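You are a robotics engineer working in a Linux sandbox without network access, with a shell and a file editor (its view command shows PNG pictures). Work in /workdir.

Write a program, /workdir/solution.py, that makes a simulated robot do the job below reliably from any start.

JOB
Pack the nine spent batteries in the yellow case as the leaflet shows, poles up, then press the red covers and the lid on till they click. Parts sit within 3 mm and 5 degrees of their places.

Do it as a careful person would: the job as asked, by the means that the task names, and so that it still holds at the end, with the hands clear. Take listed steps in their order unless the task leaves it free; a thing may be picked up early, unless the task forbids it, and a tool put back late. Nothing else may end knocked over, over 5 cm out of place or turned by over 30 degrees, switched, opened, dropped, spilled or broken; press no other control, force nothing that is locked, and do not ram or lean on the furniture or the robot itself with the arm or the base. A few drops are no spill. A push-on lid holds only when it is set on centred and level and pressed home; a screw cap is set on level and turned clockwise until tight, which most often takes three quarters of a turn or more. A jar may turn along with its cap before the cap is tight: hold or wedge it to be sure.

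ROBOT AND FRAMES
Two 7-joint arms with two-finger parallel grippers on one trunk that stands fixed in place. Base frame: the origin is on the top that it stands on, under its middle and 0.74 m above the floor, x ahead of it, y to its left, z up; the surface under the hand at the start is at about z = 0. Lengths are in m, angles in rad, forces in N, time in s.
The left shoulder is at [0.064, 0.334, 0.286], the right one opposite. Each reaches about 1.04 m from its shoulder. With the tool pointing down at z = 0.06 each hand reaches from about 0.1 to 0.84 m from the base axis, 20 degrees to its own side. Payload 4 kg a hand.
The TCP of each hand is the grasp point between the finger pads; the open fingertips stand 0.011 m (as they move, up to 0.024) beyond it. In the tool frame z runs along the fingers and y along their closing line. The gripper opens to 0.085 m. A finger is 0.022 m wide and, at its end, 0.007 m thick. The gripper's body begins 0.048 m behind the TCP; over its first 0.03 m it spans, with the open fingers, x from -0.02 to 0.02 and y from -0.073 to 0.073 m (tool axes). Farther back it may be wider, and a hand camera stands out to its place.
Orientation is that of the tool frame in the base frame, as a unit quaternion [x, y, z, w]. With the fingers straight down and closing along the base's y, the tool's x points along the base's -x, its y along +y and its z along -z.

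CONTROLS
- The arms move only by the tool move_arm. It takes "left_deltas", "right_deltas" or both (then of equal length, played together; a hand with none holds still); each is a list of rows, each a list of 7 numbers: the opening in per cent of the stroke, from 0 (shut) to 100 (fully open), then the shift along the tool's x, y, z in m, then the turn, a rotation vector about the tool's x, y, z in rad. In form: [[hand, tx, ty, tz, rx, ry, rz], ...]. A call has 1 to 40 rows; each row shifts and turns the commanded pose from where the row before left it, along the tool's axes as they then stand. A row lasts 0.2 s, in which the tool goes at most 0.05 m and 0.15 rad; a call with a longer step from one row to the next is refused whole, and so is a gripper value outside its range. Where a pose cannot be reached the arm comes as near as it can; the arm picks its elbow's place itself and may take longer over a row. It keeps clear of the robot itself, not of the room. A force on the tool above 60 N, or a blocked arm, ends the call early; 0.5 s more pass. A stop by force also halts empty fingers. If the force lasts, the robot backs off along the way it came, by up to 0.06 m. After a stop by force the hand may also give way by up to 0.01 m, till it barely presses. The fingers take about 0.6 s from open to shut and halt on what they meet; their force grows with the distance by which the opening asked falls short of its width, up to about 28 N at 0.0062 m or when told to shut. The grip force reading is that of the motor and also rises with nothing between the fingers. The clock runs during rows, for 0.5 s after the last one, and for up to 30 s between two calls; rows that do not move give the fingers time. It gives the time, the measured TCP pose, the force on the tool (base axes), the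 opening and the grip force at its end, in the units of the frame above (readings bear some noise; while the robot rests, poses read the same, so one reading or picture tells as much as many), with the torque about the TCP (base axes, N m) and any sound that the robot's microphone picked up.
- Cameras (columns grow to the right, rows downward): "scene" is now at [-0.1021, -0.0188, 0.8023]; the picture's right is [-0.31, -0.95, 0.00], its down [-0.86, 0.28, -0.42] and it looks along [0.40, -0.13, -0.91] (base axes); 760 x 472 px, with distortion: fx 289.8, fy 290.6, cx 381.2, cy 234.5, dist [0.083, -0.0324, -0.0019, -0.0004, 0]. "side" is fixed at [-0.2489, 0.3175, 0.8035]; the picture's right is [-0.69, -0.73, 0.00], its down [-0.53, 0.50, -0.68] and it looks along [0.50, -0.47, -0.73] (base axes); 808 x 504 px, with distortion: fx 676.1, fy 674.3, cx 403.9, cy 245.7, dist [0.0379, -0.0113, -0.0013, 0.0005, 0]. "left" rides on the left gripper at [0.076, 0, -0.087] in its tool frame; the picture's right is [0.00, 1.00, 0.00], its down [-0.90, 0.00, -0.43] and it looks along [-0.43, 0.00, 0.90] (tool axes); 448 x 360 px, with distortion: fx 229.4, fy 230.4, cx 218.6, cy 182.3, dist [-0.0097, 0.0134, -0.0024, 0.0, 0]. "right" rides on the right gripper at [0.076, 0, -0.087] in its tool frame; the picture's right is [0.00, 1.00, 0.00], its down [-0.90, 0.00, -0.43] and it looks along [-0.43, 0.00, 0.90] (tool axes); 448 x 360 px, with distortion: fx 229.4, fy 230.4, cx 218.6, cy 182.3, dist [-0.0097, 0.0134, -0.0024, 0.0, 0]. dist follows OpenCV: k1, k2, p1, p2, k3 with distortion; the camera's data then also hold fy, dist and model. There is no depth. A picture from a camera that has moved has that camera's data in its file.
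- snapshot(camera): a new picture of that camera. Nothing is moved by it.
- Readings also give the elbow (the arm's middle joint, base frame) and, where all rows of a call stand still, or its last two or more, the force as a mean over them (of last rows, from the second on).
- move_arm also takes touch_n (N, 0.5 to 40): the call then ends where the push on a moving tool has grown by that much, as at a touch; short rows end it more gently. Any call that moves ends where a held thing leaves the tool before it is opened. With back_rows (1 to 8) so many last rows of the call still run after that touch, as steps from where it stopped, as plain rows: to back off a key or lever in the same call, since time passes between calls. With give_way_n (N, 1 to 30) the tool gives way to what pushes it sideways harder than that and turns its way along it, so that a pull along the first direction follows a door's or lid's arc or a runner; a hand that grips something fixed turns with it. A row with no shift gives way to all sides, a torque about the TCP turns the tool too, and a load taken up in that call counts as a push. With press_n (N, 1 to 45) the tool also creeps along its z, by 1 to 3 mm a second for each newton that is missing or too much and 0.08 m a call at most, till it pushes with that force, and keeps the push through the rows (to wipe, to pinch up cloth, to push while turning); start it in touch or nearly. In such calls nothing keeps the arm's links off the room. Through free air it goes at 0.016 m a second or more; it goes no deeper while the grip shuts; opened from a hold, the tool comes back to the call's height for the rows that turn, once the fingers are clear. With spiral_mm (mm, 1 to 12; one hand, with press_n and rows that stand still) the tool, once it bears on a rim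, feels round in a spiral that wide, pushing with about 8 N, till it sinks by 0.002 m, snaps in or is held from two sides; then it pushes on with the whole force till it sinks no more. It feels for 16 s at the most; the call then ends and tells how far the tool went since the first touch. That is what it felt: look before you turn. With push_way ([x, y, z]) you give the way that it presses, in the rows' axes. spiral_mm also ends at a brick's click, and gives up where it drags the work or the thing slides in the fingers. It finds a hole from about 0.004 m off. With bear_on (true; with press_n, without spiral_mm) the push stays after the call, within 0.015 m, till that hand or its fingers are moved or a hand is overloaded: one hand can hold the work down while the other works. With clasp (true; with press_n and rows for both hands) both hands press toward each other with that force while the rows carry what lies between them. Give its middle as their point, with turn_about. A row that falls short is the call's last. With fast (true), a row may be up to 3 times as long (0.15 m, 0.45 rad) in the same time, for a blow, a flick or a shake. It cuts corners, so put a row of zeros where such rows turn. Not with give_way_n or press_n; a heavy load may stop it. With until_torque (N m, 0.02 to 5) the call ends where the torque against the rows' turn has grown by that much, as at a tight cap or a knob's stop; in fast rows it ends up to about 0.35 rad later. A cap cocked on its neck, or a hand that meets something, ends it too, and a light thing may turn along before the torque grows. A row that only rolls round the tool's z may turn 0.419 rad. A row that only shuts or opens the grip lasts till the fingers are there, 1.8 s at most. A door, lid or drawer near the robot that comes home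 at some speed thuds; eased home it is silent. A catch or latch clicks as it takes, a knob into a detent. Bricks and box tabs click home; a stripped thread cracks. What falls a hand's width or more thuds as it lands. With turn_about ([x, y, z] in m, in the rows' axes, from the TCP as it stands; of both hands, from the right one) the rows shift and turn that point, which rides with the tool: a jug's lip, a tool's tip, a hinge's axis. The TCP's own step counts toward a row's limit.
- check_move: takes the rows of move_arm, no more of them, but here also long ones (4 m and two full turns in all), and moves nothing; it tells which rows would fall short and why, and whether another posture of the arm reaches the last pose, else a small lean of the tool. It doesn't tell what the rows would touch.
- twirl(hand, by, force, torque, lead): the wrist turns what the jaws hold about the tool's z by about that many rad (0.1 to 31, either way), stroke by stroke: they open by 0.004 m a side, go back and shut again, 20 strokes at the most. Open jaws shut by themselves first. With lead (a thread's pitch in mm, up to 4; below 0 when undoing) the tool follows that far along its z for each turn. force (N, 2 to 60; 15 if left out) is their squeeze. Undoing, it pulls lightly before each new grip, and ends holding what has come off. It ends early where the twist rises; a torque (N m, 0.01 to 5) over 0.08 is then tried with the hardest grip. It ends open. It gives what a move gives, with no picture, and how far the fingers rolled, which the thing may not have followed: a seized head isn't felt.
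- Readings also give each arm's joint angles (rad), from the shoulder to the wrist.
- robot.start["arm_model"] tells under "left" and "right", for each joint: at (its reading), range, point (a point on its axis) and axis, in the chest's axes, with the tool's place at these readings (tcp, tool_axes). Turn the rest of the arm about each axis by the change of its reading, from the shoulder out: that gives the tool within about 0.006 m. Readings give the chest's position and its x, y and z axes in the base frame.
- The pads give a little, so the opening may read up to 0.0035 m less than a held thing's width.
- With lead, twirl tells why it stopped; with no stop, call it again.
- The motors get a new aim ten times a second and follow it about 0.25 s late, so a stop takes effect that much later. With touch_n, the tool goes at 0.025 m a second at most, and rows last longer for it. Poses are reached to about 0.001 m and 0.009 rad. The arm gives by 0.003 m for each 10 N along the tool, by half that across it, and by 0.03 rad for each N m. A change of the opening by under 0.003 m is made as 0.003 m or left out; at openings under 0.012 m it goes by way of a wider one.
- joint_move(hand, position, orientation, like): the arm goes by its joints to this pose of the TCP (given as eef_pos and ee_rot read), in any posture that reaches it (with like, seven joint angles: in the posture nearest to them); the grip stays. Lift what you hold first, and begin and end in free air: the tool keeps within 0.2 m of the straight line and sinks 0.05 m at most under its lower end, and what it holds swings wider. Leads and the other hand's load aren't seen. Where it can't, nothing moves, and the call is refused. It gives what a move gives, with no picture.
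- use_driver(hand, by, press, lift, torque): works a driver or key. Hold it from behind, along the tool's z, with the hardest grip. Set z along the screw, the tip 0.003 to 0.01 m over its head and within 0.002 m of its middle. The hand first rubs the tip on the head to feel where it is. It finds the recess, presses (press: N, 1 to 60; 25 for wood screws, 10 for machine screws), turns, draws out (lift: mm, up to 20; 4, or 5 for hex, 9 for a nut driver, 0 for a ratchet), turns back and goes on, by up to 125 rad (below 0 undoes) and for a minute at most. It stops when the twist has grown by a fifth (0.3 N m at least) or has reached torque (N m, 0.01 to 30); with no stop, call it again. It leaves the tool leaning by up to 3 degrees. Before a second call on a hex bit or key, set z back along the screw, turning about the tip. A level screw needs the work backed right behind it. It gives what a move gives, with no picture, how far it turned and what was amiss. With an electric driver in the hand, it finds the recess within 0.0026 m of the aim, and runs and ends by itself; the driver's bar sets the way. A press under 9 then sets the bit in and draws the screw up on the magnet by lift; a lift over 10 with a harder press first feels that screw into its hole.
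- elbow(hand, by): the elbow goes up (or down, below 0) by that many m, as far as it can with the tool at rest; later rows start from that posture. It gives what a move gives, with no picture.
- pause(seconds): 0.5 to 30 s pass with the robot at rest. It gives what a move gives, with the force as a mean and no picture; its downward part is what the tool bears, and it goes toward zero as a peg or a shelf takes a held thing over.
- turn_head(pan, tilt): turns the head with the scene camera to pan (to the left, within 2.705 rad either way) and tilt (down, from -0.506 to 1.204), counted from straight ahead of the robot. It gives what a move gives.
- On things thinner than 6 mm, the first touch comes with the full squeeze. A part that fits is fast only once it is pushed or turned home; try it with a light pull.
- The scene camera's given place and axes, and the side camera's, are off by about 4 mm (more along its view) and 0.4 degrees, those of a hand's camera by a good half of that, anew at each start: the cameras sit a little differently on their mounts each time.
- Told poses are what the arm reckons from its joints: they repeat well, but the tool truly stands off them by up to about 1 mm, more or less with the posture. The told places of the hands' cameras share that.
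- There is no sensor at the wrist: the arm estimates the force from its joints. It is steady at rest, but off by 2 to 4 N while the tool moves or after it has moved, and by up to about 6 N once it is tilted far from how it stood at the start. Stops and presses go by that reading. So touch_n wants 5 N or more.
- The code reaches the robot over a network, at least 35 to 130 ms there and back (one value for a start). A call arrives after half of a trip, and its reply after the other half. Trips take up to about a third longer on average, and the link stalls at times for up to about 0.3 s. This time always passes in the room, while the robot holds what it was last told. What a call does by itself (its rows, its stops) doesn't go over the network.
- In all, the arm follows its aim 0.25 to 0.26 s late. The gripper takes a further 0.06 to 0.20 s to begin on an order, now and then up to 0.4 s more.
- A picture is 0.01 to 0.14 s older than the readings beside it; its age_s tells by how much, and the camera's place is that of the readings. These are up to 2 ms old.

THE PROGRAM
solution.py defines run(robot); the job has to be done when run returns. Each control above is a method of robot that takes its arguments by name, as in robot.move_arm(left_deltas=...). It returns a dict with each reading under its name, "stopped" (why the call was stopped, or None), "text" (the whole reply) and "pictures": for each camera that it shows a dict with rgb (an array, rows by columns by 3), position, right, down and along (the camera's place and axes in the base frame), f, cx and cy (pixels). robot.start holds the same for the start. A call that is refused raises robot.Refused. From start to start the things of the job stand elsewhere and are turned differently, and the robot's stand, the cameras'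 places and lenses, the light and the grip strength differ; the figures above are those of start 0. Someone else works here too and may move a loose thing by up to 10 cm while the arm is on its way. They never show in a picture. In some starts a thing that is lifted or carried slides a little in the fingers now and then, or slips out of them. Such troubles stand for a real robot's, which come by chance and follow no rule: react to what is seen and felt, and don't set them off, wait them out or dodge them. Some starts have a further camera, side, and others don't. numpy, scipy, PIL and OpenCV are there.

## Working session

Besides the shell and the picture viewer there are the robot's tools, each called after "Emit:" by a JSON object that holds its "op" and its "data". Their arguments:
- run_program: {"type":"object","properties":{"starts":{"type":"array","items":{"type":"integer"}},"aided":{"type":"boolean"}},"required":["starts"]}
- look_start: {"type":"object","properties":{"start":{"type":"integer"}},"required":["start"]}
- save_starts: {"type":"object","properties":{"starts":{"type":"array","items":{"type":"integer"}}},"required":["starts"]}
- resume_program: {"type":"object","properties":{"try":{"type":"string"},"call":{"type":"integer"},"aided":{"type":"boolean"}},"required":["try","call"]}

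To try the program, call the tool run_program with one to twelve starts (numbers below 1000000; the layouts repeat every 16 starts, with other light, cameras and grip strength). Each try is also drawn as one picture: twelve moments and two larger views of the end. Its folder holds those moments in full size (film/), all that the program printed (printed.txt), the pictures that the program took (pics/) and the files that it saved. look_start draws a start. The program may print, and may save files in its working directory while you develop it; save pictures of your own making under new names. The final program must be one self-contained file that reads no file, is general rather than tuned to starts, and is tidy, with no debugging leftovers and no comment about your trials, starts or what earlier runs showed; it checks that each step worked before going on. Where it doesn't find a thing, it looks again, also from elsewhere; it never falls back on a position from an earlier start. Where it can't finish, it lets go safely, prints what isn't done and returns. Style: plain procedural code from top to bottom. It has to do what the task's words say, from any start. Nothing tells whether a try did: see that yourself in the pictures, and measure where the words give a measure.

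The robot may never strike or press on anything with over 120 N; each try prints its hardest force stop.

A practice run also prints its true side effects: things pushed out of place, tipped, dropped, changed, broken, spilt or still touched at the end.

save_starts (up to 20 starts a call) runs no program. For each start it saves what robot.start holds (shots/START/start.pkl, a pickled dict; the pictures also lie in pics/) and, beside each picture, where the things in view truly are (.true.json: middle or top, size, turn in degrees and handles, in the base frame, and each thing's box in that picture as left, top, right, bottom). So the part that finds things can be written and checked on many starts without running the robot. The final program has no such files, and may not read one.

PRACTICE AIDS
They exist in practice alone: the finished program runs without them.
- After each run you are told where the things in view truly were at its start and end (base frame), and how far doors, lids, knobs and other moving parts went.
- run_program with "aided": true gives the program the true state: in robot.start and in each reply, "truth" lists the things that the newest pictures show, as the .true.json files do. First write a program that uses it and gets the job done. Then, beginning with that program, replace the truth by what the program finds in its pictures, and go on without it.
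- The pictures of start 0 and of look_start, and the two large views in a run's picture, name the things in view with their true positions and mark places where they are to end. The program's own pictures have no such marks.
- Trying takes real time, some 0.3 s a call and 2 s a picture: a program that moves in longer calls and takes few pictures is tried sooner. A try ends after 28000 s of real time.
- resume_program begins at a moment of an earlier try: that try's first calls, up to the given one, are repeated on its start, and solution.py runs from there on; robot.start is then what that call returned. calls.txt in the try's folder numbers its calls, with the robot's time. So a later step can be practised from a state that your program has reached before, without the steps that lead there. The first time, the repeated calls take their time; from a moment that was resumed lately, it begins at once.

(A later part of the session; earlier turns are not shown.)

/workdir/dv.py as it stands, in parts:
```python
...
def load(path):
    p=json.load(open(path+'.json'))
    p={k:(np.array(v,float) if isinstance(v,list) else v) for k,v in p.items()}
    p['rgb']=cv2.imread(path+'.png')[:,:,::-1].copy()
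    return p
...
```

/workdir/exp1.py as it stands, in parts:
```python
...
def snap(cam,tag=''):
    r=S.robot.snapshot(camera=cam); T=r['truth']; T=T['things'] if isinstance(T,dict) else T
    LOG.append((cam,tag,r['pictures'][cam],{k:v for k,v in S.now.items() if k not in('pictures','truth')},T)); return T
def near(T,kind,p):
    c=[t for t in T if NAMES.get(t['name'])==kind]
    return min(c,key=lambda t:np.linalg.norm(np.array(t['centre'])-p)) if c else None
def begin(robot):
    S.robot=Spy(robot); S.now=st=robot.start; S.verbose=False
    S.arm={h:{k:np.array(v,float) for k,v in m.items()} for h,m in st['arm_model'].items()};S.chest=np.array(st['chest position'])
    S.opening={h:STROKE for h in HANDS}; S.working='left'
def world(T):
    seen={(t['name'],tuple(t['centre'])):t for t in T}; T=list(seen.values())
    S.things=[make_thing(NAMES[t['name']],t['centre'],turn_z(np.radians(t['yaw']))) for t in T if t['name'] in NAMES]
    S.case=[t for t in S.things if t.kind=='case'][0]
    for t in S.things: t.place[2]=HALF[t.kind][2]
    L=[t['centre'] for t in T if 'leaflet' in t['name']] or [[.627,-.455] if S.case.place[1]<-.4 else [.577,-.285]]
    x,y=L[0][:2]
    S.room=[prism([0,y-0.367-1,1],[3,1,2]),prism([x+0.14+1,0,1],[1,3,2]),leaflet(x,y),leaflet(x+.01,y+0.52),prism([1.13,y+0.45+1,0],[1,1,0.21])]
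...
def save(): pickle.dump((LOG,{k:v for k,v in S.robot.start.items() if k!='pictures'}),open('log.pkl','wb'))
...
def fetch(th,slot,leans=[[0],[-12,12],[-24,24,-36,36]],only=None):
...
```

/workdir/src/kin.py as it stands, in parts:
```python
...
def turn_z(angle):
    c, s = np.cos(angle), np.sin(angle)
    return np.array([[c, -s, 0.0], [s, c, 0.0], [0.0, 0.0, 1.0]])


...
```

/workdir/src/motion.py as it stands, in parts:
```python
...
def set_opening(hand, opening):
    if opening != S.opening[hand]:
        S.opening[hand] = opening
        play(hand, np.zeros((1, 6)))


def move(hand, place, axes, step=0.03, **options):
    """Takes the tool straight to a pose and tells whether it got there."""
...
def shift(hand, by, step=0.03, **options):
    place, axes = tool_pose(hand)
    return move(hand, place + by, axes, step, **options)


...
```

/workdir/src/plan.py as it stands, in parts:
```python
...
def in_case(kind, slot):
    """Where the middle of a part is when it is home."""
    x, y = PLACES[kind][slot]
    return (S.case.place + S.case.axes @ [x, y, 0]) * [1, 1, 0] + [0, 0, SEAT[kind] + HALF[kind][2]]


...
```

Emit:
{"op": "run_program", "data": {"starts": [0], "aided": true}}

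```text
start 0: the program ran to its end; ended at 159 s after 122 calls; force stops 0; side effects: none; picture: runs/009_start0/film.png
truly, at the start (base frame, m): battery case middle [0.234, -0.097, 0.017], turned -86.0 degrees; large round battery middle [0.11, 0.103, 0.031], turned -165.0 degrees; large round battery middle [0.218, 0.164, 0.031], turned -66.0 degrees; large round battery middle [0.324, 0.18, 0.031], turned -179.0 degrees; medium round battery middle [0.395, 0.075, 0.025], turned -170.0 degrees; medium round battery middle [0.439, 0.169, 0.025], turned 140.0 degrees; block battery middle [0.119, -0.191, 0.024], turned -102.0 degrees; block battery middle [0.34, -0.417, 0.024], turned 126.0 degrees; block battery middle [0.214, -0.335, 0.024], turned -127.0 degrees; block battery middle [0.351, -0.35, 0.024], turned 132.0 degrees; pole cover middle [0.39, -0.257, 0.007], turned 70.0 degrees; pole cover middle [0.05, -0.241, 0.007], turned 112.0 degrees; pole cover middle [0.327, -0.258, 0.007], turned -14.0 degrees; pole cover middle [0.284, -0.311, 0.007], turned 80.0 degrees; battery case lid middle [0.389, -0.095, 0.043], turned -94.0 degrees; battery leaflet middle [0.577, -0.105, 0.133], turned -90.0 degrees
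truly, at the end (base frame, m): battery case middle [0.234, -0.097, 0.017], turned -86.0 degrees; large round battery middle [0.11, 0.103, 0.031], turned -165.0 degrees; large round battery middle [0.218, 0.164, 0.031], turned -66.0 degrees; large round battery middle [0.324, 0.18, 0.031], turned -179.0 degrees; medium round battery middle [0.395, 0.075, 0.025], turned -170.0 degrees; medium round battery middle [0.439, 0.169, 0.025], turned 140.0 degrees; block battery middle [0.194, -0.016, 0.032], turned -86.0 degrees; block battery middle [0.198, -0.071, 0.032], turned -86.0 degrees; block battery middle [0.201, -0.128, 0.032], turned -86.0 degrees; block battery middle [0.206, -0.183, 0.032], turned 94.0 degrees; pole cover middle [0.194, -0.016, 0.054], turned 94.0 degrees; pole cover middle [0.05, -0.241, 0.007], turned 112.0 degrees; pole cover middle [0.327, -0.258, 0.007], turned -14.0 degrees; pole cover middle [0.284, -0.311, 0.007], turned 80.0 degrees; battery case lid middle [0.389, -0.095, 0.043], turned -94.0 degrees; spindle thumb nut middle [0.228, 0.24, 0.008], turned -90.0 degrees
_top_z': [0.048, 0.061]}
116 155.8 move_arm l [0.1946, -0.0157, 0.0746] F [-0.8, 0.6, 0.9] w 0.0221 27.8 stopped in row 3 (left hand): the force on the tool changed by as much as was asked; the commanded pose now lies on the row's line, as far along as the tool got 
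time_s: 155.8
left_eef_pos: [0.1946, -0.0157, 0.0746]
left_ee_rot: [0.732, -0.681, 0.0, 0.001]
left_force: [-0.8, 0.6, 0.9]
left_wrist_torque: [-0.06, -0.2, -0.1]
left_width: 0.0221
left_gripper_force: 27.8
left_joint angles: [1.199, 0.513, 0.007, 2.079, -0.012, 0.548, 0.316]
left_elbow: [0.14, 0.1391, 0.6521]
right_eef_pos: [0.4621, -0.3291, 0.8097]
right_ee_rot: [0.855, -0.001, 0.518, -0.002]
right_force: [-0.3, -4.0, -0.1]
right_wrist_torque: [0.51, -0.13, 0.25]
right_width: 0.0853
right_gripper_force: 0.0
right_joint angles: [-0.045, -0.145, -0.023, 0.791, -0.023, 1.407, 0.007]
right_elbow: [-0.0009, -0.333, 0.702]
left joints allow a turn about the tool's z of: [3.84, -4.014]
chest posi
{'name': 'pole cover', 'centre': [0.194, -0.016, 0.054], 'size': [0.031, 0.022, 0.013], 'yaw': 94.0, 'tilt': 1, 'foot_top_z': [0.048, 0.061]}
118 157.1 move_arm l [0.1946, -0.0157, 0.0746] F [-0.3, 0.7, 0.9] w 0.0221 27.9 stopped in row 3 (left hand): the force on the tool changed by as much as was asked; the commanded pose now lies on the row's line, as far along as the tool got 
time_s: 157.1
left_eef_pos: [0.1946, -0.0157, 0.0746]
left_ee_rot: [0.732, -0.681, 0.0, 0.001]
left_force: [-0.3, 0.7, 0.9]
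left_wrist_torque: [-0.1, -0.25, -0.09]
left_width: 0.0221
left_gripper_force: 27.9
left_joint angles: [1.199, 0.513, 0.007, 2.079, -0.01, 0.548, 0.316]
left_elbow: [0.14, 0.1391, 0.6521]
right_eef_pos: [0.4621, -0.3291, 0.8097]
right_ee_rot: [0.855, -0.001, 0.518, -0.002]
right_force: [-0.3, -3.9, 0.0]
right_wrist_torque: [0.51, -0.12, 0.25]
right_width: 0.0853
right_gripper_force: 0.0
right_joint angles: [-0.045, -0.145, -0.023, 0.791, -0.023, 1.407, 0.007]
right_elbow: [-0.0009, -0.333, 0.702]
left joints allow a turn about the tool's z of: [3.84, -4.014]
chest posit
{'name': 'pole cover', 'centre': [0.194, -0.016, 0.054], 'size': [0.031, 0.022, 0.013], 'yaw': 94.0, 'tilt': 1, 'foot_top_z': [0.048, 0.061]}
120 158.1 move_arm l [0.1946, -0.0157, 0.0745] F [-0.3, 0.8, -0.2] w 0.0313 0.1  
121 159.3 move_arm l [0.1941, -0.0152, 0.1241] F [1.0, 1.6, -1.0] w 0.0313 0.1  
{'name': 'pole cover', 'centre': [0.194, -0.016, 0.054], 'size': [0.031, 0.022, 0.013], 'yaw': 94.0, 'tilt': 0, 'foot_top_z': [0.048, 0.061]}
```

```bash
cd /workdir; grep -v -E '^(left|right|time_s|chest)' runs/009_start0/printed.txt | cut -c1-330; cat > pt.py <<'E'
import pickle,sys,cv2,numpy as np
# pt.py run out cols scale selection(python slice or tag substring)
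LOG,st=pickle.load(open(f'runs/{sys.argv[1]}/log.pkl','rb'))
cols,sc=int(sys.argv[3]),float(sys.argv[4]); sel=sys.argv[5]
items=list(enumerate(LOG))
items=eval('items['+sel+']') if ':' in sel else [items[int(k)] for k in sel.split(',')] if sel[0].isdigit() else [x for x in items if any(s in x[1][1] for s in sel.split(','))]
T=[]
for i,e in items:
    im=e[2]['rgb'][:,:,::-1]
    if e[0] in('scene','side'): im=cv2.resize(im,(448,360))
    im=cv2.resize(im,None,fx=sc,fy=sc,interpolation=cv2.INTER_CUBIC if sc>1 else cv2.INTER_AREA).copy()
    cv2.putText(im,f'{i} {e[0][0]} {e[1]}',(3,14),0,.5,(0,255,255),1);T.append(im)
while len(T)%cols:T.append(T[0]*0)
cv2.imwrite(sys.argv[2],np.vstack([np.hstack(T[i:i+cols]) for i in range(0,len(T),cols)]))
E
python3 pt.py 009_start0 v/a.png 4 1 28:48
```

```text
block left lean 12.0 w 0.0168 0.0168 [(array([ 4., -1., 31.]), 0), (array([ 4., -1., 31.]), 0), (array([ 4., -0., 30.]), 0)] yaw -86.0
22 39.4 move_arm l [0.194, -0.0129, 0.0624] F [0.0, 2.0, 3.3] w 0.0168 28.0 stopped in row 8 (left hand): the force on the tool changed by as much as was asked; the commanded pose now lies on the row's line, as far along as the tool got 
{'name': 'block battery', 'centre': [0.194, -0.016, 0.032], 'size': [0.026, 0.017, 0.048], 'yaw': -86.0, 'tilt': 0, 'foot_top_z': [0.008, 0.056]} [ 0.1939 -0.0154  0.032 ]
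block left lean 24.0 w 0.0172 0.0168 [(array([ 8., -1., 31.]), 0), (array([ 7., -0., 31.]), 0), (array([ 7., -0., 31.]), 1)] yaw -86.0
44 78.1 move_arm l [0.1981, -0.0775, 0.0636] F [0.1, -0.7, 0.3] w 0.0168 28.0 stopped in row 7 (left hand): the force on the tool changed by as much as was asked; the commanded pose now lies on the row's line, as far along as the tool got 
{'name': 'block battery', 'centre': [0.198, -0.071, 0.032], 'size': [0.026, 0.017, 0.048], 'yaw': -86.0, 'tilt': 0, 'foot_top_z': [0.008, 0.056]} [ 0.198  -0.0712  0.032 ]
block left lean 12.0 w 0.0168 0.0168 [(array([ 4., -0., 31.]), 0), (array([ 3.,  0., 32.]), 0), (array([ 4.,  0., 31.]), 0)] yaw -86.0
66 103.6 move_arm l [0.2013, -0.1248, 0.0632] F [0.4, 2.0, 1.7] w 0.0168 28.0 stopped in row 8 (left hand): the force on the tool changed by as much as was asked; the commanded pose now lies on the row's line, as far along as the tool got 
{'name': 'block battery', 'centre': [0.201, -0.128, 0.032], 'size': [0.026, 0.017, 0.048], 'yaw': -86.0, 'tilt': 0, 'foot_top_z': [0.008, 0.056]} [ 0.202  -0.1271  0.032 ]
block left lean 12.0 w 0.0168 0.0168 [(array([-4.,  0., 31.]), 0), (array([-4.,  0., 31.]), 0), (array([-3.,  0., 31.]), 1)] yaw 94.0
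88 129.5 move_arm l [0.2058, -0.1806, 0.0634] F [-0.2, 0.7, 2.5] w 0.0168 27.8 stopped in row 8 (left hand): the force on the tool changed by as much as was asked; the commanded pose now lies on the row's line, as far along as the tool got 
{'name': 'block battery', 'centre': [0.206, -0.183, 0.032], 'size': [0.026, 0.017, 0.048], 'yaw': 94.0, 'tilt': 0, 'foot_top_z': [0.008, 0.056]} [ 0.206  -0.1829  0.032 ]
93 133.0 move_arm l [0.2058, -0.1801, 0.1501] F [-0.8, 0.8, 0.5] w 0.0359 0.0  
94 136.2 joint_move l [0.3906, -0.2565, 0.1213] F [0.7, -0.1, -0.6] w 0.0359 0.0  
95 137.1 move_arm l [0.3894, -0.258, 0.1216] F [0.8, 0.1, -0.1] w 0.0359 0.2  
97 138.3 move_arm l [0.3905, -0.2565, 0.0689] F [0.4, 0.7, -0.4] w 0.0359 0.0  
99 140.2 move_arm l [0.3896, -0.2567, 0.0267] F [1.2, 1.5, 0.8] w 0.0359 0.0  
101 141.4 move_arm l [0.3896, -0.2567, 0.027] F [1.1, 1.8, 0.7] w 0.0221 28.0  
103 143.0 move_arm l [0.3898, -0.2562, 0.122] F [0.5, 0.8, -1.8] w 0.0221 27.8  
105 147.2 joint_move l [0.1938, -0.0152, 0.1217] F [1.2, -1.2, -0.4] w 0.0221 27.6  
106 148.1 move_arm l [0.1938, -0.0154, 0.1217] F [1.2, -1.1, -0.8] w 0.0221 27.8  
cover left lean 0.0 w 0.0221 0.0221 [(array([ 1.,  1., 20.]), 0), (array([-0., -0., 20.]), 0), (array([-0., -0., 20.]), 1)] yaw 94.0
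108 149.4 move_arm l [0.1943, -0.015, 0.0863] F [1.0, 1.0, -0.6] w 0.0221 27.8  
target [ 0.1939 -0.0154  0.0715]
110 151.9 move_arm l [0.1945, -0.0154, 0.0746] F [0.1, 0.8, 0.6] w 0.0221 27.8 stopped in row 10 (left hand): the force on the tool changed by as much as was asked; the commanded pose now lies on the row's line, as far along as the tool got 
{'name': 'pole cover', 'centre': [0.194, -0.015, 0.054], 'size': [0.031, 0.022, 0.013], 'yaw': 94.0, 'tilt': 1, 'foot_top_z': [0.048, 0.061]}
112 153.2 move_arm l [0.1946, -0.0155, 0.0746] F [-0.1, 0.8, 0.7] w 0.0221 27.5 stopped in row 3 (left hand): the force on the tool changed by as much as was asked; the commanded pose now lies on the row's line, as far along as the tool got 
{'name': 'pole cover', 'centre': [0.194, -0.016, 0.054], 'size': [0.031, 0.022, 0.013], 'yaw': 94.0, 'tilt': 1, 'foot_top_z': [0.048, 0.061]}
114 154.5 move_arm l [0.1946, -0.0156, 0.0746] F [-0.4, 0.3, 1.3] w 0.0221 27.4 stopped in row 3 (left hand): the force on the tool changed by as much as was asked; the commanded pose now lies on the row's line, as far along as the tool got 
{'name': 'pole cover', 'centre': [0.194, -0.016, 0.054], 'size': [0.031, 0.022, 0.013], 'yaw': 94.0, 'tilt': 1, 'foot_top_z': [0.048, 0.061]}
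116 155.8 move_arm l [0.1946, -0.0157, 0.0746] F [-0.8, 0.6, 0.9] w 0.0221 27.8 stopped in row 3 (left hand): the force on the tool changed by as much as was asked; the commanded pose now lies on the row's line, as far along as the tool got 
{'name': 'pole cover', 'centre': [0.194, -0.016, 0.054], 'size': [0.031, 0.022, 0.013], 'yaw': 94.0, 'tilt': 1, 'foot_top_z': [0.048, 0.061]}
118 157.1 move_arm l [0.1946, -0.0157, 0.0746] F [-0.3, 0.7, 0.9] w 0.0221 27.9 stopped in row 3 (left hand): the force on the tool changed by as much as was asked; the commanded pose now lies on the row's line, as far along as the tool got 
{'name': 'pole cover', 'centre': [0.194, -0.016, 0.054], 'size': [0.031, 0.022, 0.013], 'yaw': 94.0, 'tilt': 1, 'foot_top_z': [0.048, 0.061]}
120 158.1 move_arm l [0.1946, -0.0157, 0.0745] F [-0.3, 0.8, -0.2] w 0.0313 0.1  
121 159.3 move_arm l [0.1941, -0.0152, 0.1241] F [1.0, 1.6, -1.0] w 0.0313 0.1  
{'name': 'pole cover', 'centre': [0.194, -0.016, 0.054], 'size': [0.031, 0.022, 0.013], 'yaw': 94.0, 'tilt': 0, 'foot_top_z': [0.048, 0.061]}
```

View /workdir/v/a.png

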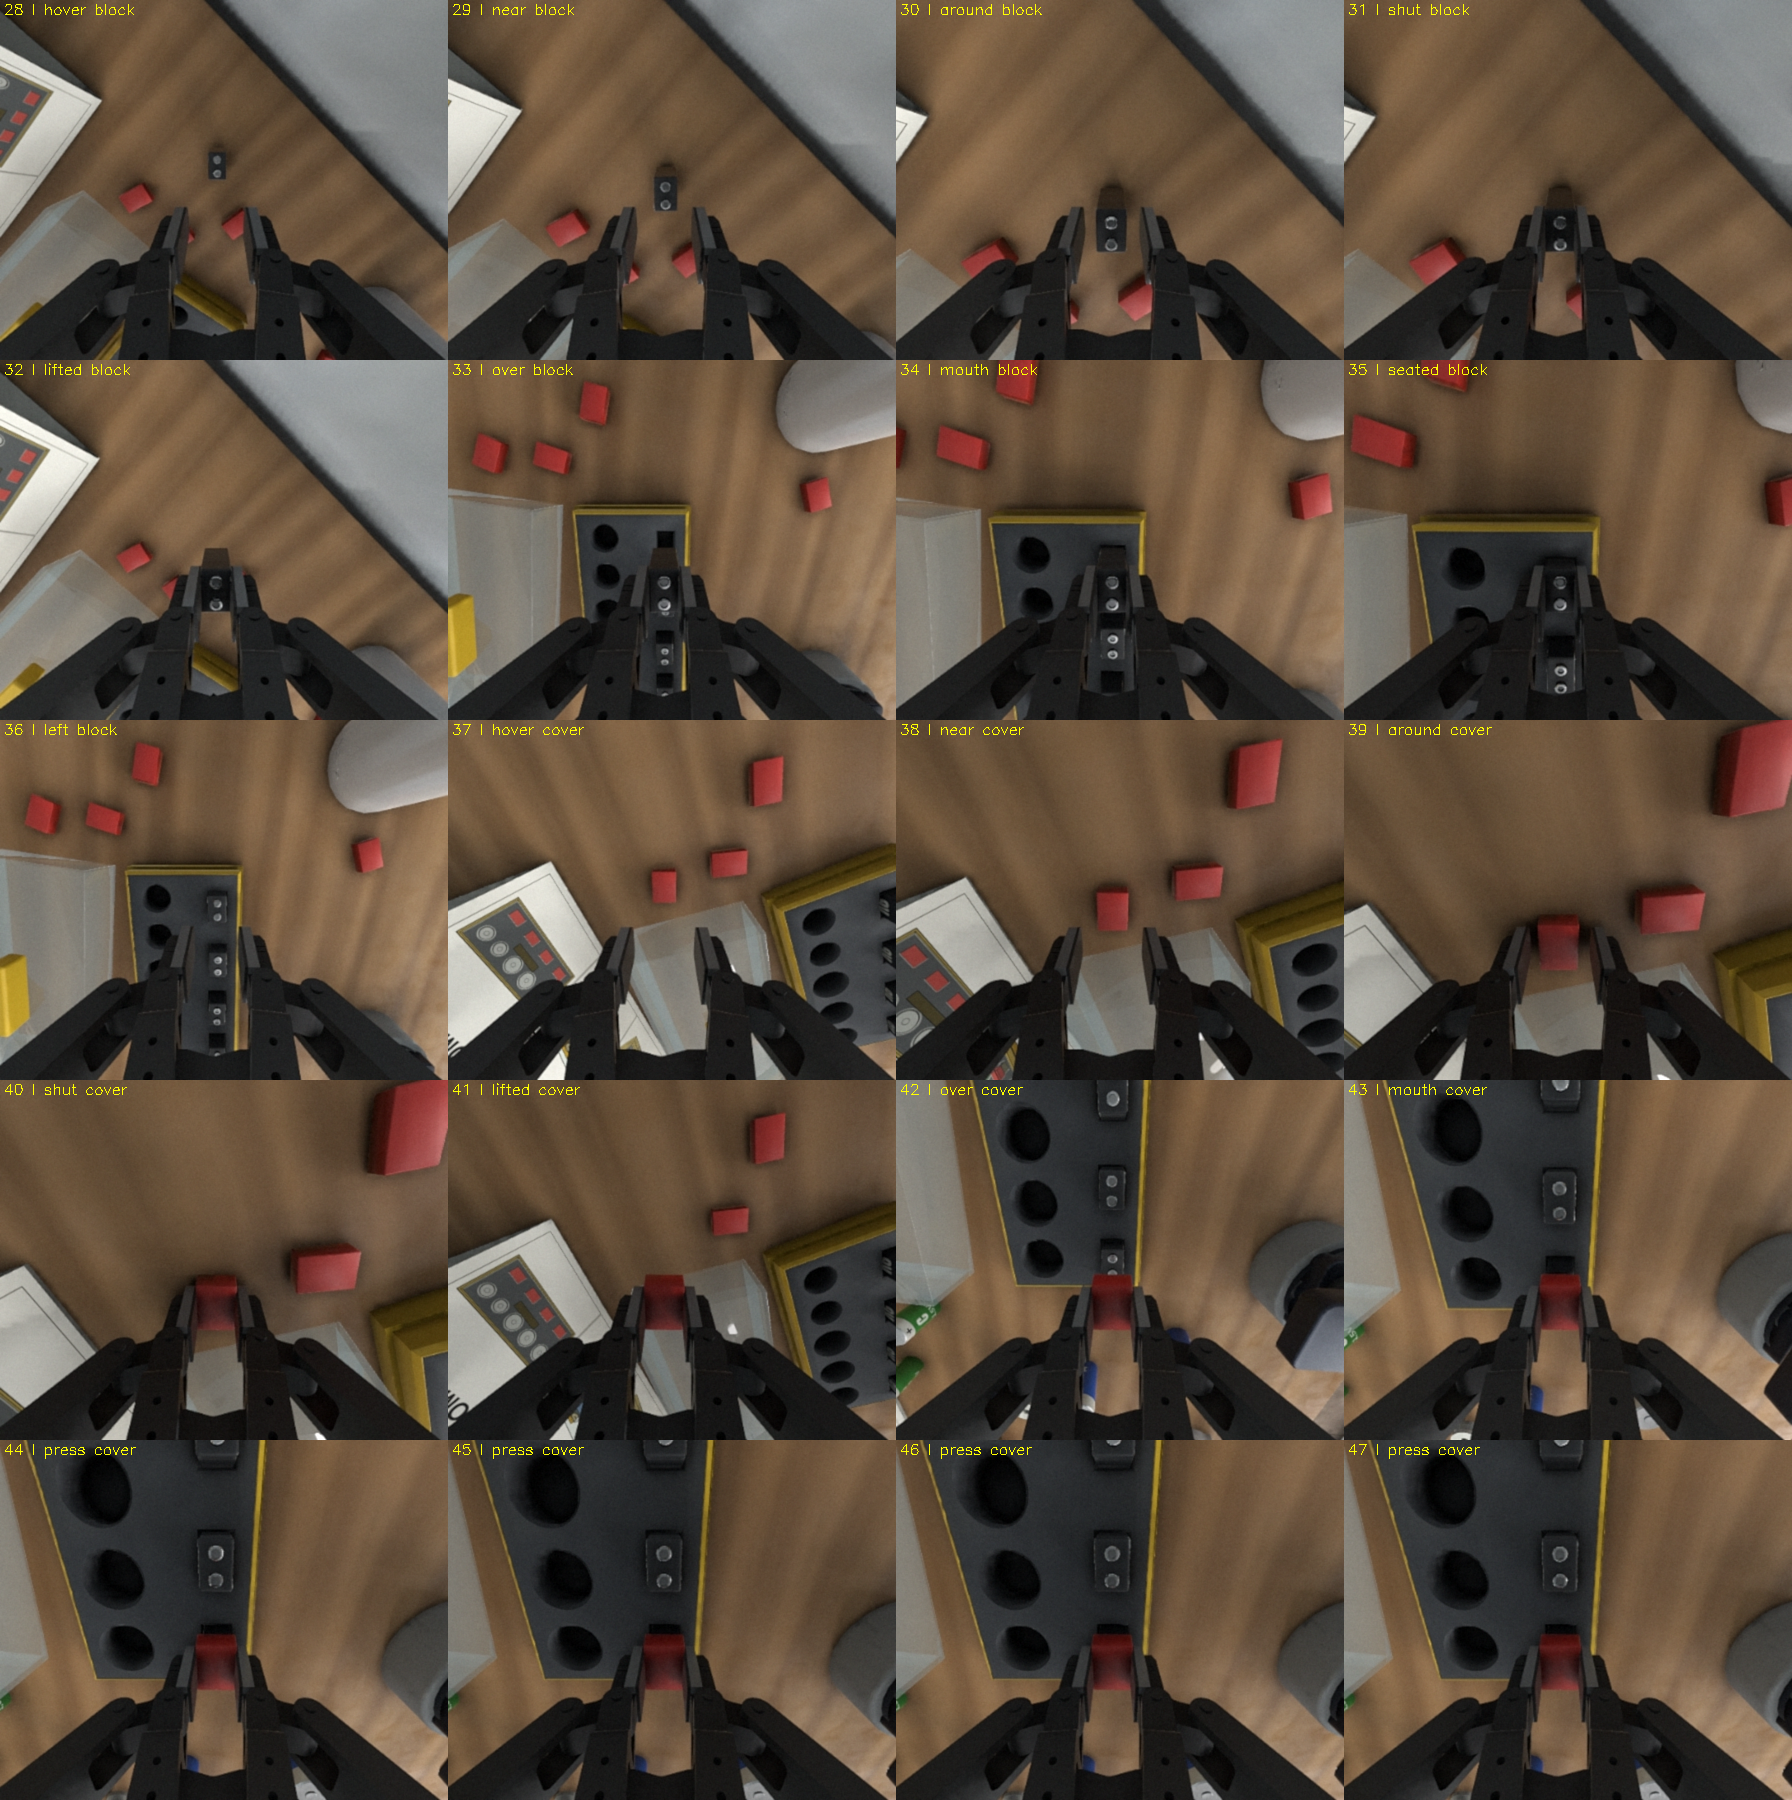

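```bash
cd /workdir; tail -8 runs/009_start0/calls.txt | cut -c1-200; python3 - <<'E'
s=open('/workdir/exp1.py').read()
s=s.replace("    S.arm={h:","    if 'arm_model' not in st: st=pickle.load(open('/workdir/shots/0/start.pkl','rb'))\n    S.arm={h:")
open('/workdir/exp1.py','w').write(s)
E
cat > solution.py <<'E'
exec(open('/workdir/exp1.py').read())
def run(robot):
    begin(robot); h='left'; S.opening[h]=0; S.verbose=True
    T=json.load(open('/workdir/shots/0/pics/000_scene.true.json'))['things']
    world(T)
    S.case.place[:2]=0.2339,-0.0967; S.case.axes=turn_z(-1.4988)
    for slot,th in enumerate([t for t in S.things if t.kind=='block']): th.place=in_case('block',slot);th.axes=S.case.axes;th.home=slot
    S.things=[t for t in S.things if not(t.kind=='cover' and t.place[0]>.38)]
    try:
        for f in (9,12,15,18,22,26):
            shift(h,np.array([0,0,-.012]),.002,touch_n=f); print(f,S.now['text'][-300:] if 'click' in S.now['text'] else ''); print(near(snap(h,'press cover'),'cover',in_case('cover',0)))
            if 'click' in S.now['text']: print(S.now['text'],S.now.keys()); break
            shift(h,np.array([0,0,.0005+S.now['left_force'][2]*.0003]))
        set_opening(h,.031); shift(h,np.array([0,0,.05])); print(near(snap(h,'left cover'),'cover',in_case('cover',0)))
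        th=[t for t in S.things if t.kind=='lid'][0]
        p=fetch(th,0); h=p.hand
        up=np.array([0,0,MOUTH['lid']-SEAT['lid']+.004])
        move(h,p.put.place+up,p.put.axes); snap(h,'mouth lid')
        print('target',p.put.place)
        for f in (6,6,10,15,20,25,30,35):
            shift(h,np.array([0,0,-.025]),.002,touch_n=f); print(f,'click' in S.now['text']); print(near(snap(h,'press lid'),'lid',in_case('lid',0)))
            if 'click' in S.now['text']: break
            shift(h,np.array([0,0,.0005+S.now[h+'_force'][2]*.0003]))
        set_opening(h,.031); shift(h,np.array([0,0,.08])); print(near(snap(h,'left lid'),'lid',in_case('lid',0))); snap('side')
    finally: save()
E
```

```text
115 154.5 s snapshot
116 155.8 s move_arm
117 155.8 s snapshot
118 157.1 s move_arm
119 157.1 s snapshot
120 158.1 s move_arm
121 159.3 s move_arm
122 159.3 s snapshot
```

Emit:
{"op": "resume_program", "data": {"try": "009_start0", "call": 118, "aided": true}}

```text
start 0: the program ran to its end; ended at 219 s after 66 calls; force stops 0; side effects: none; picture: runs/010_start0/film.png
truly, at the start (base frame, m): battery case middle [0.234, -0.097, 0.017], turned -86.0 degrees; large round battery middle [0.11, 0.103, 0.031], turned -165.0 degrees; large round battery middle [0.218, 0.164, 0.031], turned -66.0 degrees; large round battery middle [0.324, 0.18, 0.031], turned -179.0 degrees; medium round battery middle [0.395, 0.075, 0.025], turned -170.0 degrees; medium round battery middle [0.439, 0.169, 0.025], turned 140.0 degrees; block battery middle [0.119, -0.191, 0.024], turned -102.0 degrees; block battery middle [0.34, -0.417, 0.024], turned 126.0 degrees; block battery middle [0.214, -0.335, 0.024], turned -127.0 degrees; block battery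 middle [0.351, -0.35, 0.024], turned 132.0 degrees; pole cover middle [0.39, -0.257, 0.007], turned 70.0 degrees; pole cover middle [0.05, -0.241, 0.007], turned 112.0 degrees; pole cover middle [0.327, -0.258, 0.007], turned -14.0 degrees; pole cover middle [0.284, -0.311, 0.007], turned 80.0 degrees; battery case lid middle [0.389, -0.095, 0.043], turned -94.0 degrees; battery leaflet middle [0.577, -0.105, 0.133], turned -90.0 degrees
truly, at the end (base frame, m): battery case middle [0.233, -0.094, 0.017], turned -86.0 degrees; large round battery middle [0.11, 0.103, 0.031], turned -165.0 degrees; large round battery middle [0.218, 0.164, 0.031], turned -66.0 degrees; large round battery middle [0.324, 0.18, 0.031], turned -179.0 degrees; medium round battery middle [0.395, 0.075, 0.025], turned -170.0 degrees; medium round battery middle [0.439, 0.169, 0.025], turned 140.0 degrees; block battery middle [0.194, -0.013, 0.032], turned -86.0 degrees; block battery middle [0.197, -0.069, 0.032], turned -86.0 degrees; block battery middle [0.201, -0.125, 0.032], turned -86.0 degrees; block battery middle [0.205, -0.181, 0.032], turned 94.0 degrees; pole cover middle [0.194, -0.013, 0.053], turned 94.0 degrees; pole cover middle [0.05, -0.241, 0.007], turned 112.0 degrees; pole cover middle [0.327, -0.258, 0.007], turned -14.0 degrees; pole cover middle [0.284, -0.311, 0.007], turned 80.0 degrees; battery case lid middle [0.233, -0.094, 0.059], turned -86.0 degrees; battery leaflet middle [0.577, -0.105, 0.133], turned -90.0 degrees
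 as the tool got 
15 False
{'name': 'battery case lid', 'centre': [0.234, -0.097, 0.06], 'size': [0.241, 0.121, 0.085], 'yaw': -86.0, 'tilt': 0, 'foot_top_z': [0.017, 0.103]}
50 202.0 move_arm l [0.2344, -0.097, 0.1103] F [0.8, -2.2, -1.4] w 0.016 28.1  
51 204.0 move_arm l [0.2344, -0.097, 0.1102] F [0.8, -0.4, -1.6] w 0.016 27.6 stopped in row 7 (left hand): the force on the tool changed by as much as was asked; the commanded pose now lies on the row's line, as far along as the tool got 
20 False
{'name': 'battery case lid', 'centre': [0.234, -0.096, 0.06], 'size': [0.241, 0.121, 0.085], 'yaw': -86.0, 'tilt': 0, 'foot_top_z': [0.017, 0.102]}
53 205.0 move_arm l [0.2344, -0.0971, 0.1102] F [1.0, -0.1, -2.0] w 0.016 27.1  
54 207.3 move_arm l [0.2339, -0.0972, 0.1085] F [1.3, 1.3, -2.8] w 0.016 28.2 stopped in row 9 (left hand): the force on the tool changed by as much as was asked; the commanded pose now lies on the row's line, as far along as the tool got {'heard': 'snap'}
25 False
{'name': 'battery case lid', 'centre': [0.234, -0.096, 0.059], 'size': [0.241, 0.121, 0.085], 'yaw': -86.0, 'tilt': 0, 'foot_top_z': [0.016, 0.101]}
56 208.3 move_arm l [0.2339, -0.0972, 0.1085] F [1.1, -2.8, -3.3] w 0.016 27.3  
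57 210.9 move_arm l [0.2338, -0.0968, 0.1085] F [1.4, 0.8, -2.6] w 0.016 28.0 stopped in row 10 (left hand): the force on the tool changed by as much as was asked; the commanded pose now lies on the row's line, as far along as the tool got 
30 False
{'name': 'battery case lid', 'centre': [0.234, -0.096, 0.059], 'size': [0.241, 0.121, 0.085], 'yaw': -86.0, 'tilt': 0, 'foot_top_z': [0.016, 0.101]}
59 211.9 move_arm l [0.2338, -0.0968, 0.1085] F [2.0, -0.4, -0.9] w 0.016 28.4  
60 214.7 move_arm l [0.2335, -0.0966, 0.1043] F [1.1, 1.1, -5.8] w 0.016 27.9 stopped in row 11 (left hand): the force on the tool changed by as much as was asked; the commanded pose now lies on the row's line, as far along as the tool got 
35 False
{'name': 'battery case lid', 'centre': [0.233, -0.094, 0.059], 'size': [0.241, 0.121, 0.085], 'yaw': -86.0, 'tilt': 0, 'foot_top_z': [0.016, 0.101]}
62 215.7 move_arm l [0.2335, -0.0966, 0.1043] F [-0.8, 1.1, -5.2] w 0.016 28.1  
63 217.8 move_arm l [0.2335, -0.0966, 0.1044] F [1.1, 0.1, -1.5] w 0.0315 0.1  
64 219.1 move_arm l [0.2343, -0.0967, 0.1857] F [-0.2, -0.2, -3.3] w 0.0315 0.1  
{'name': 'battery case lid', 'centre': [0.233, -0.094, 0.059], 'size': [0.241, 0.121, 0.085], 'yaw': -86.0, 'tilt': 0, 'foot_top_z': [0.016, 0.101]}
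```

```bash
cd /workdir; grep -v -E '^(left|right|time_s|chest)' runs/010_start0/printed.txt | sed 's/(left hand): the force.*got//; s/.size.: \[[^]]*\], //' | cut -c1-230; python3 pt.py 010_start0 v/a.png 4 1 6:23
```

```text
1 158.4 move_arm l [0.1945, -0.016, 0.0743] F [-0.5, 0.6, 1.2] w 0.0221 27.7 stopped in row 4  
9 
{'name': 'pole cover', 'centre': [0.194, -0.016, 0.054], 'yaw': 94.0, 'tilt': 1, 'foot_top_z': [0.048, 0.061]}
3 159.4 move_arm l [0.1943, -0.0156, 0.0756] F [0.5, 0.5, 0.1] w 0.0221 27.8  
4 160.8 move_arm l [0.1948, -0.016, 0.0745] F [0.9, 0.4, 1.3] w 0.0221 27.9 stopped in row 4  
12 
{'name': 'pole cover', 'centre': [0.194, -0.016, 0.054], 'yaw': 94.0, 'tilt': 1, 'foot_top_z': [0.048, 0.061]}
6 161.9 move_arm l [0.1944, -0.0153, 0.0745] F [0.7, 0.1, -1.1] w 0.0221 27.7  
7 163.5 move_arm l [0.1946, -0.0157, 0.0736] F [0.2, 0.3, -0.4] w 0.0221 27.7 stopped in row 5  {'heard': 'snap'}
15 
{'name': 'pole cover', 'centre': [0.194, -0.015, 0.054], 'yaw': 94.0, 'tilt': 1, 'foot_top_z': [0.047, 0.06]}
9 164.5 move_arm l [0.1945, -0.0157, 0.0739] F [0.2, 0.4, -0.4] w 0.0221 28.3  
10 166.3 move_arm l [0.1946, -0.0161, 0.0733] F [0.8, 0.2, 0.8] w 0.0221 28.0 stopped in row 6  
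18 
{'name': 'pole cover', 'centre': [0.194, -0.016, 0.053], 'yaw': 94.0, 'tilt': 0, 'foot_top_z': [0.047, 0.06]}
12 167.3 move_arm l [0.1946, -0.0159, 0.0733] F [0.8, 0.0, 0.4] w 0.0221 27.5  
13 169.3 move_arm l [0.1946, -0.016, 0.0732] F [0.0, 0.6, 0.7] w 0.0221 27.3 stopped in row 7  
22 
{'name': 'pole cover', 'centre': [0.194, -0.016, 0.053], 'yaw': 94.0, 'tilt': 0, 'foot_top_z': [0.047, 0.06]}
15 170.3 move_arm l [0.1947, -0.0162, 0.0739] F [0.1, -0.3, -0.9] w 0.0221 28.3  
16 172.3 move_arm l [0.1945, -0.016, 0.073] F [1.0, 0.7, 1.0] w 0.0221 27.4 stopped in row 7  
26 
{'name': 'pole cover', 'centre': [0.194, -0.016, 0.053], 'yaw': 94.0, 'tilt': 0, 'foot_top_z': [0.047, 0.06]}
18 173.4 move_arm l [0.1945, -0.016, 0.0731] F [1.2, 0.3, -0.3] w 0.0221 27.5  
19 174.3 move_arm l [0.1945, -0.016, 0.0742] F [1.0, 0.0, -0.7] w 0.0313 0.0  
20 175.5 move_arm l [0.1945, -0.0162, 0.1239] F [0.3, -0.7, -2.1] w 0.0313 0.1  
{'name': 'pole cover', 'centre': [0.194, -0.016, 0.053], 'yaw': 94.0, 'tilt': 0, 'foot_top_z': [0.047, 0.06]}
22 176.9 move_arm l [0.1945, -0.0163, 0.1237] F [0.4, -0.7, -2.0] w 0.034 0.1  
23 179.4 joint_move l [0.389, -0.0948, 0.1875] F [0.6, 0.9, -1.9] w 0.034 0.2  
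24 180.3 move_arm l [0.3887, -0.0954, 0.1872] F [1.1, 0.8, -1.3] w 0.034 0.1  
26 181.6 move_arm l [0.3892, -0.0946, 0.1342] F [-0.9, 0.4, -0.5] w 0.034 0.1  
28 183.4 move_arm l [0.3896, -0.0946, 0.0926] F [-0.2, 0.2, 0.7] w 0.034 0.0  
30 184.7 move_arm l [0.3894, -0.0953, 0.0927] F [0.4, -0.1, 0.1] w 0.016 28.0  
32 186.3 move_arm l [0.389, -0.0947, 0.1877] F [1.3, 0.7, -3.9] w 0.016 27.5  
34 188.3 joint_move l [0.2335, -0.0967, 0.1877] F [1.8, -0.5, -3.0] w 0.016 27.5  
35 189.3 move_arm l [0.2338, -0.0967, 0.1871] F [1.8, -0.3, -2.1] w 0.016 28.3  
lid left lean 0.0 w 0.016 0.016 [(array([-0.,  0., 50.]), 0), (array([-1., -0., 51.]), 0), (array([-1., -0., 50.]), 0)] yaw -86.0
37 190.5 move_arm l [0.2338, -0.0963, 0.1289] F [2.3, -0.4, -2.7] w 0.016 27.9  
target [ 0.2339 -0.0967  0.1102]
39 193.7 move_arm l [0.2342, -0.0972, 0.1103] F [1.2, 0.2, -2.5] w 0.016 27.8 stopped in row 13  
6 False
{'name': 'battery case lid', 'centre': [0.234, -0.096, 0.06], 'yaw': -86.0, 'tilt': 0, 'foot_top_z': [0.017, 0.103]}
41 194.7 move_arm l [0.2344, -0.097, 0.1103] F [0.6, -1.8, -1.8] w 0.016 27.8  
42 195.8 move_arm l [0.2344, -0.097, 0.1103] F [1.1, -0.8, -2.7] w 0.016 27.8 stopped in row 3  
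6 False
{'name': 'battery case lid', 'centre': [0.234, -0.096, 0.06], 'yaw': -86.0, 'tilt': 0, 'foot_top_z': [0.017, 0.103]}
44 196.8 move_arm l [0.2344, -0.0972, 0.1102] F [1.1, 0.0, -1.4] w 0.016 27.5  
45 198.2 move_arm l [0.2343, -0.0971, 0.1103] F [1.9, -0.9, -2.2] w 0.016 28.0 stopped in row 4  
10 False
{'name': 'battery case lid', 'centre': [0.234, -0.096, 0.06], 'yaw': -86.0, 'tilt': 0, 'foot_top_z': [0.017, 0.103]}
47 199.3 move_arm l [0.2345, -0.0972, 0.1103] F [1.8, -0.6, -2.5] w 0.016 28.3  
48 201.0 move_arm l [0.2341, -0.0974, 0.1102] F [1.4, -0.9, -2.1] w 0.016 27.7 stopped in row 6  
15 False
{'name': 'battery case lid', 'centre': [0.234, -0.097, 0.06], 'yaw': -86.0, 'tilt': 0, 'foot_top_z': [0.017, 0.103]}
50 202.0 move_arm l [0.2344, -0.097, 0.1103] F [0.8, -2.2, -1.4] w 0.016 28.1  
51 204.0 move_arm l [0.2344, -0.097, 0.1102] F [0.8, -0.4, -1.6] w 0.016 27.6 stopped in row 7  
20 False
{'name': 'battery case lid', 'centre': [0.234, -0.096, 0.06], 'yaw': -86.0, 'tilt': 0, 'foot_top_z': [0.017, 0.102]}
53 205.0 move_arm l [0.2344, -0.0971, 0.1102] F [1.0, -0.1, -2.0] w 0.016 27.1  
54 207.3 move_arm l [0.2339, -0.0972, 0.1085] F [1.3, 1.3, -2.8] w 0.016 28.2 stopped in row 9  {'heard': 'snap'}
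25 False
{'name': 'battery case lid', 'centre': [0.234, -0.096, 0.059], 'yaw': -86.0, 'tilt': 0, 'foot_top_z': [0.016, 0.101]}
56 208.3 move_arm l [0.2339, -0.0972, 0.1085] F [1.1, -2.8, -3.3] w 0.016 27.3  
57 210.9 move_arm l [0.2338, -0.0968, 0.1085] F [1.4, 0.8, -2.6] w 0.016 28.0 stopped in row 10  
30 False
{'name': 'battery case lid', 'centre': [0.234, -0.096, 0.059], 'yaw': -86.0, 'tilt': 0, 'foot_top_z': [0.016, 0.101]}
59 211.9 move_arm l [0.2338, -0.0968, 0.1085] F [2.0, -0.4, -0.9] w 0.016 28.4  
60 214.7 move_arm l [0.2335, -0.0966, 0.1043] F [1.1, 1.1, -5.8] w 0.016 27.9 stopped in row 11  
35 False
{'name': 'battery case lid', 'centre': [0.233, -0.094, 0.059], 'yaw': -86.0, 'tilt': 0, 'foot_top_z': [0.016, 0.101]}
62 215.7 move_arm l [0.2335, -0.0966, 0.1043] F [-0.8, 1.1, -5.2] w 0.016 28.1  
63 217.8 move_arm l [0.2335, -0.0966, 0.1044] F [1.1, 0.1, -1.5] w 0.0315 0.1  
64 219.1 move_arm l [0.2343, -0.0967, 0.1857] F [-0.2, -0.2, -3.3] w 0.0315 0.1  
{'name': 'battery case lid', 'centre': [0.233, -0.094, 0.059], 'yaw': -86.0, 'tilt': 0, 'foot_top_z': [0.016, 0.101]}
```

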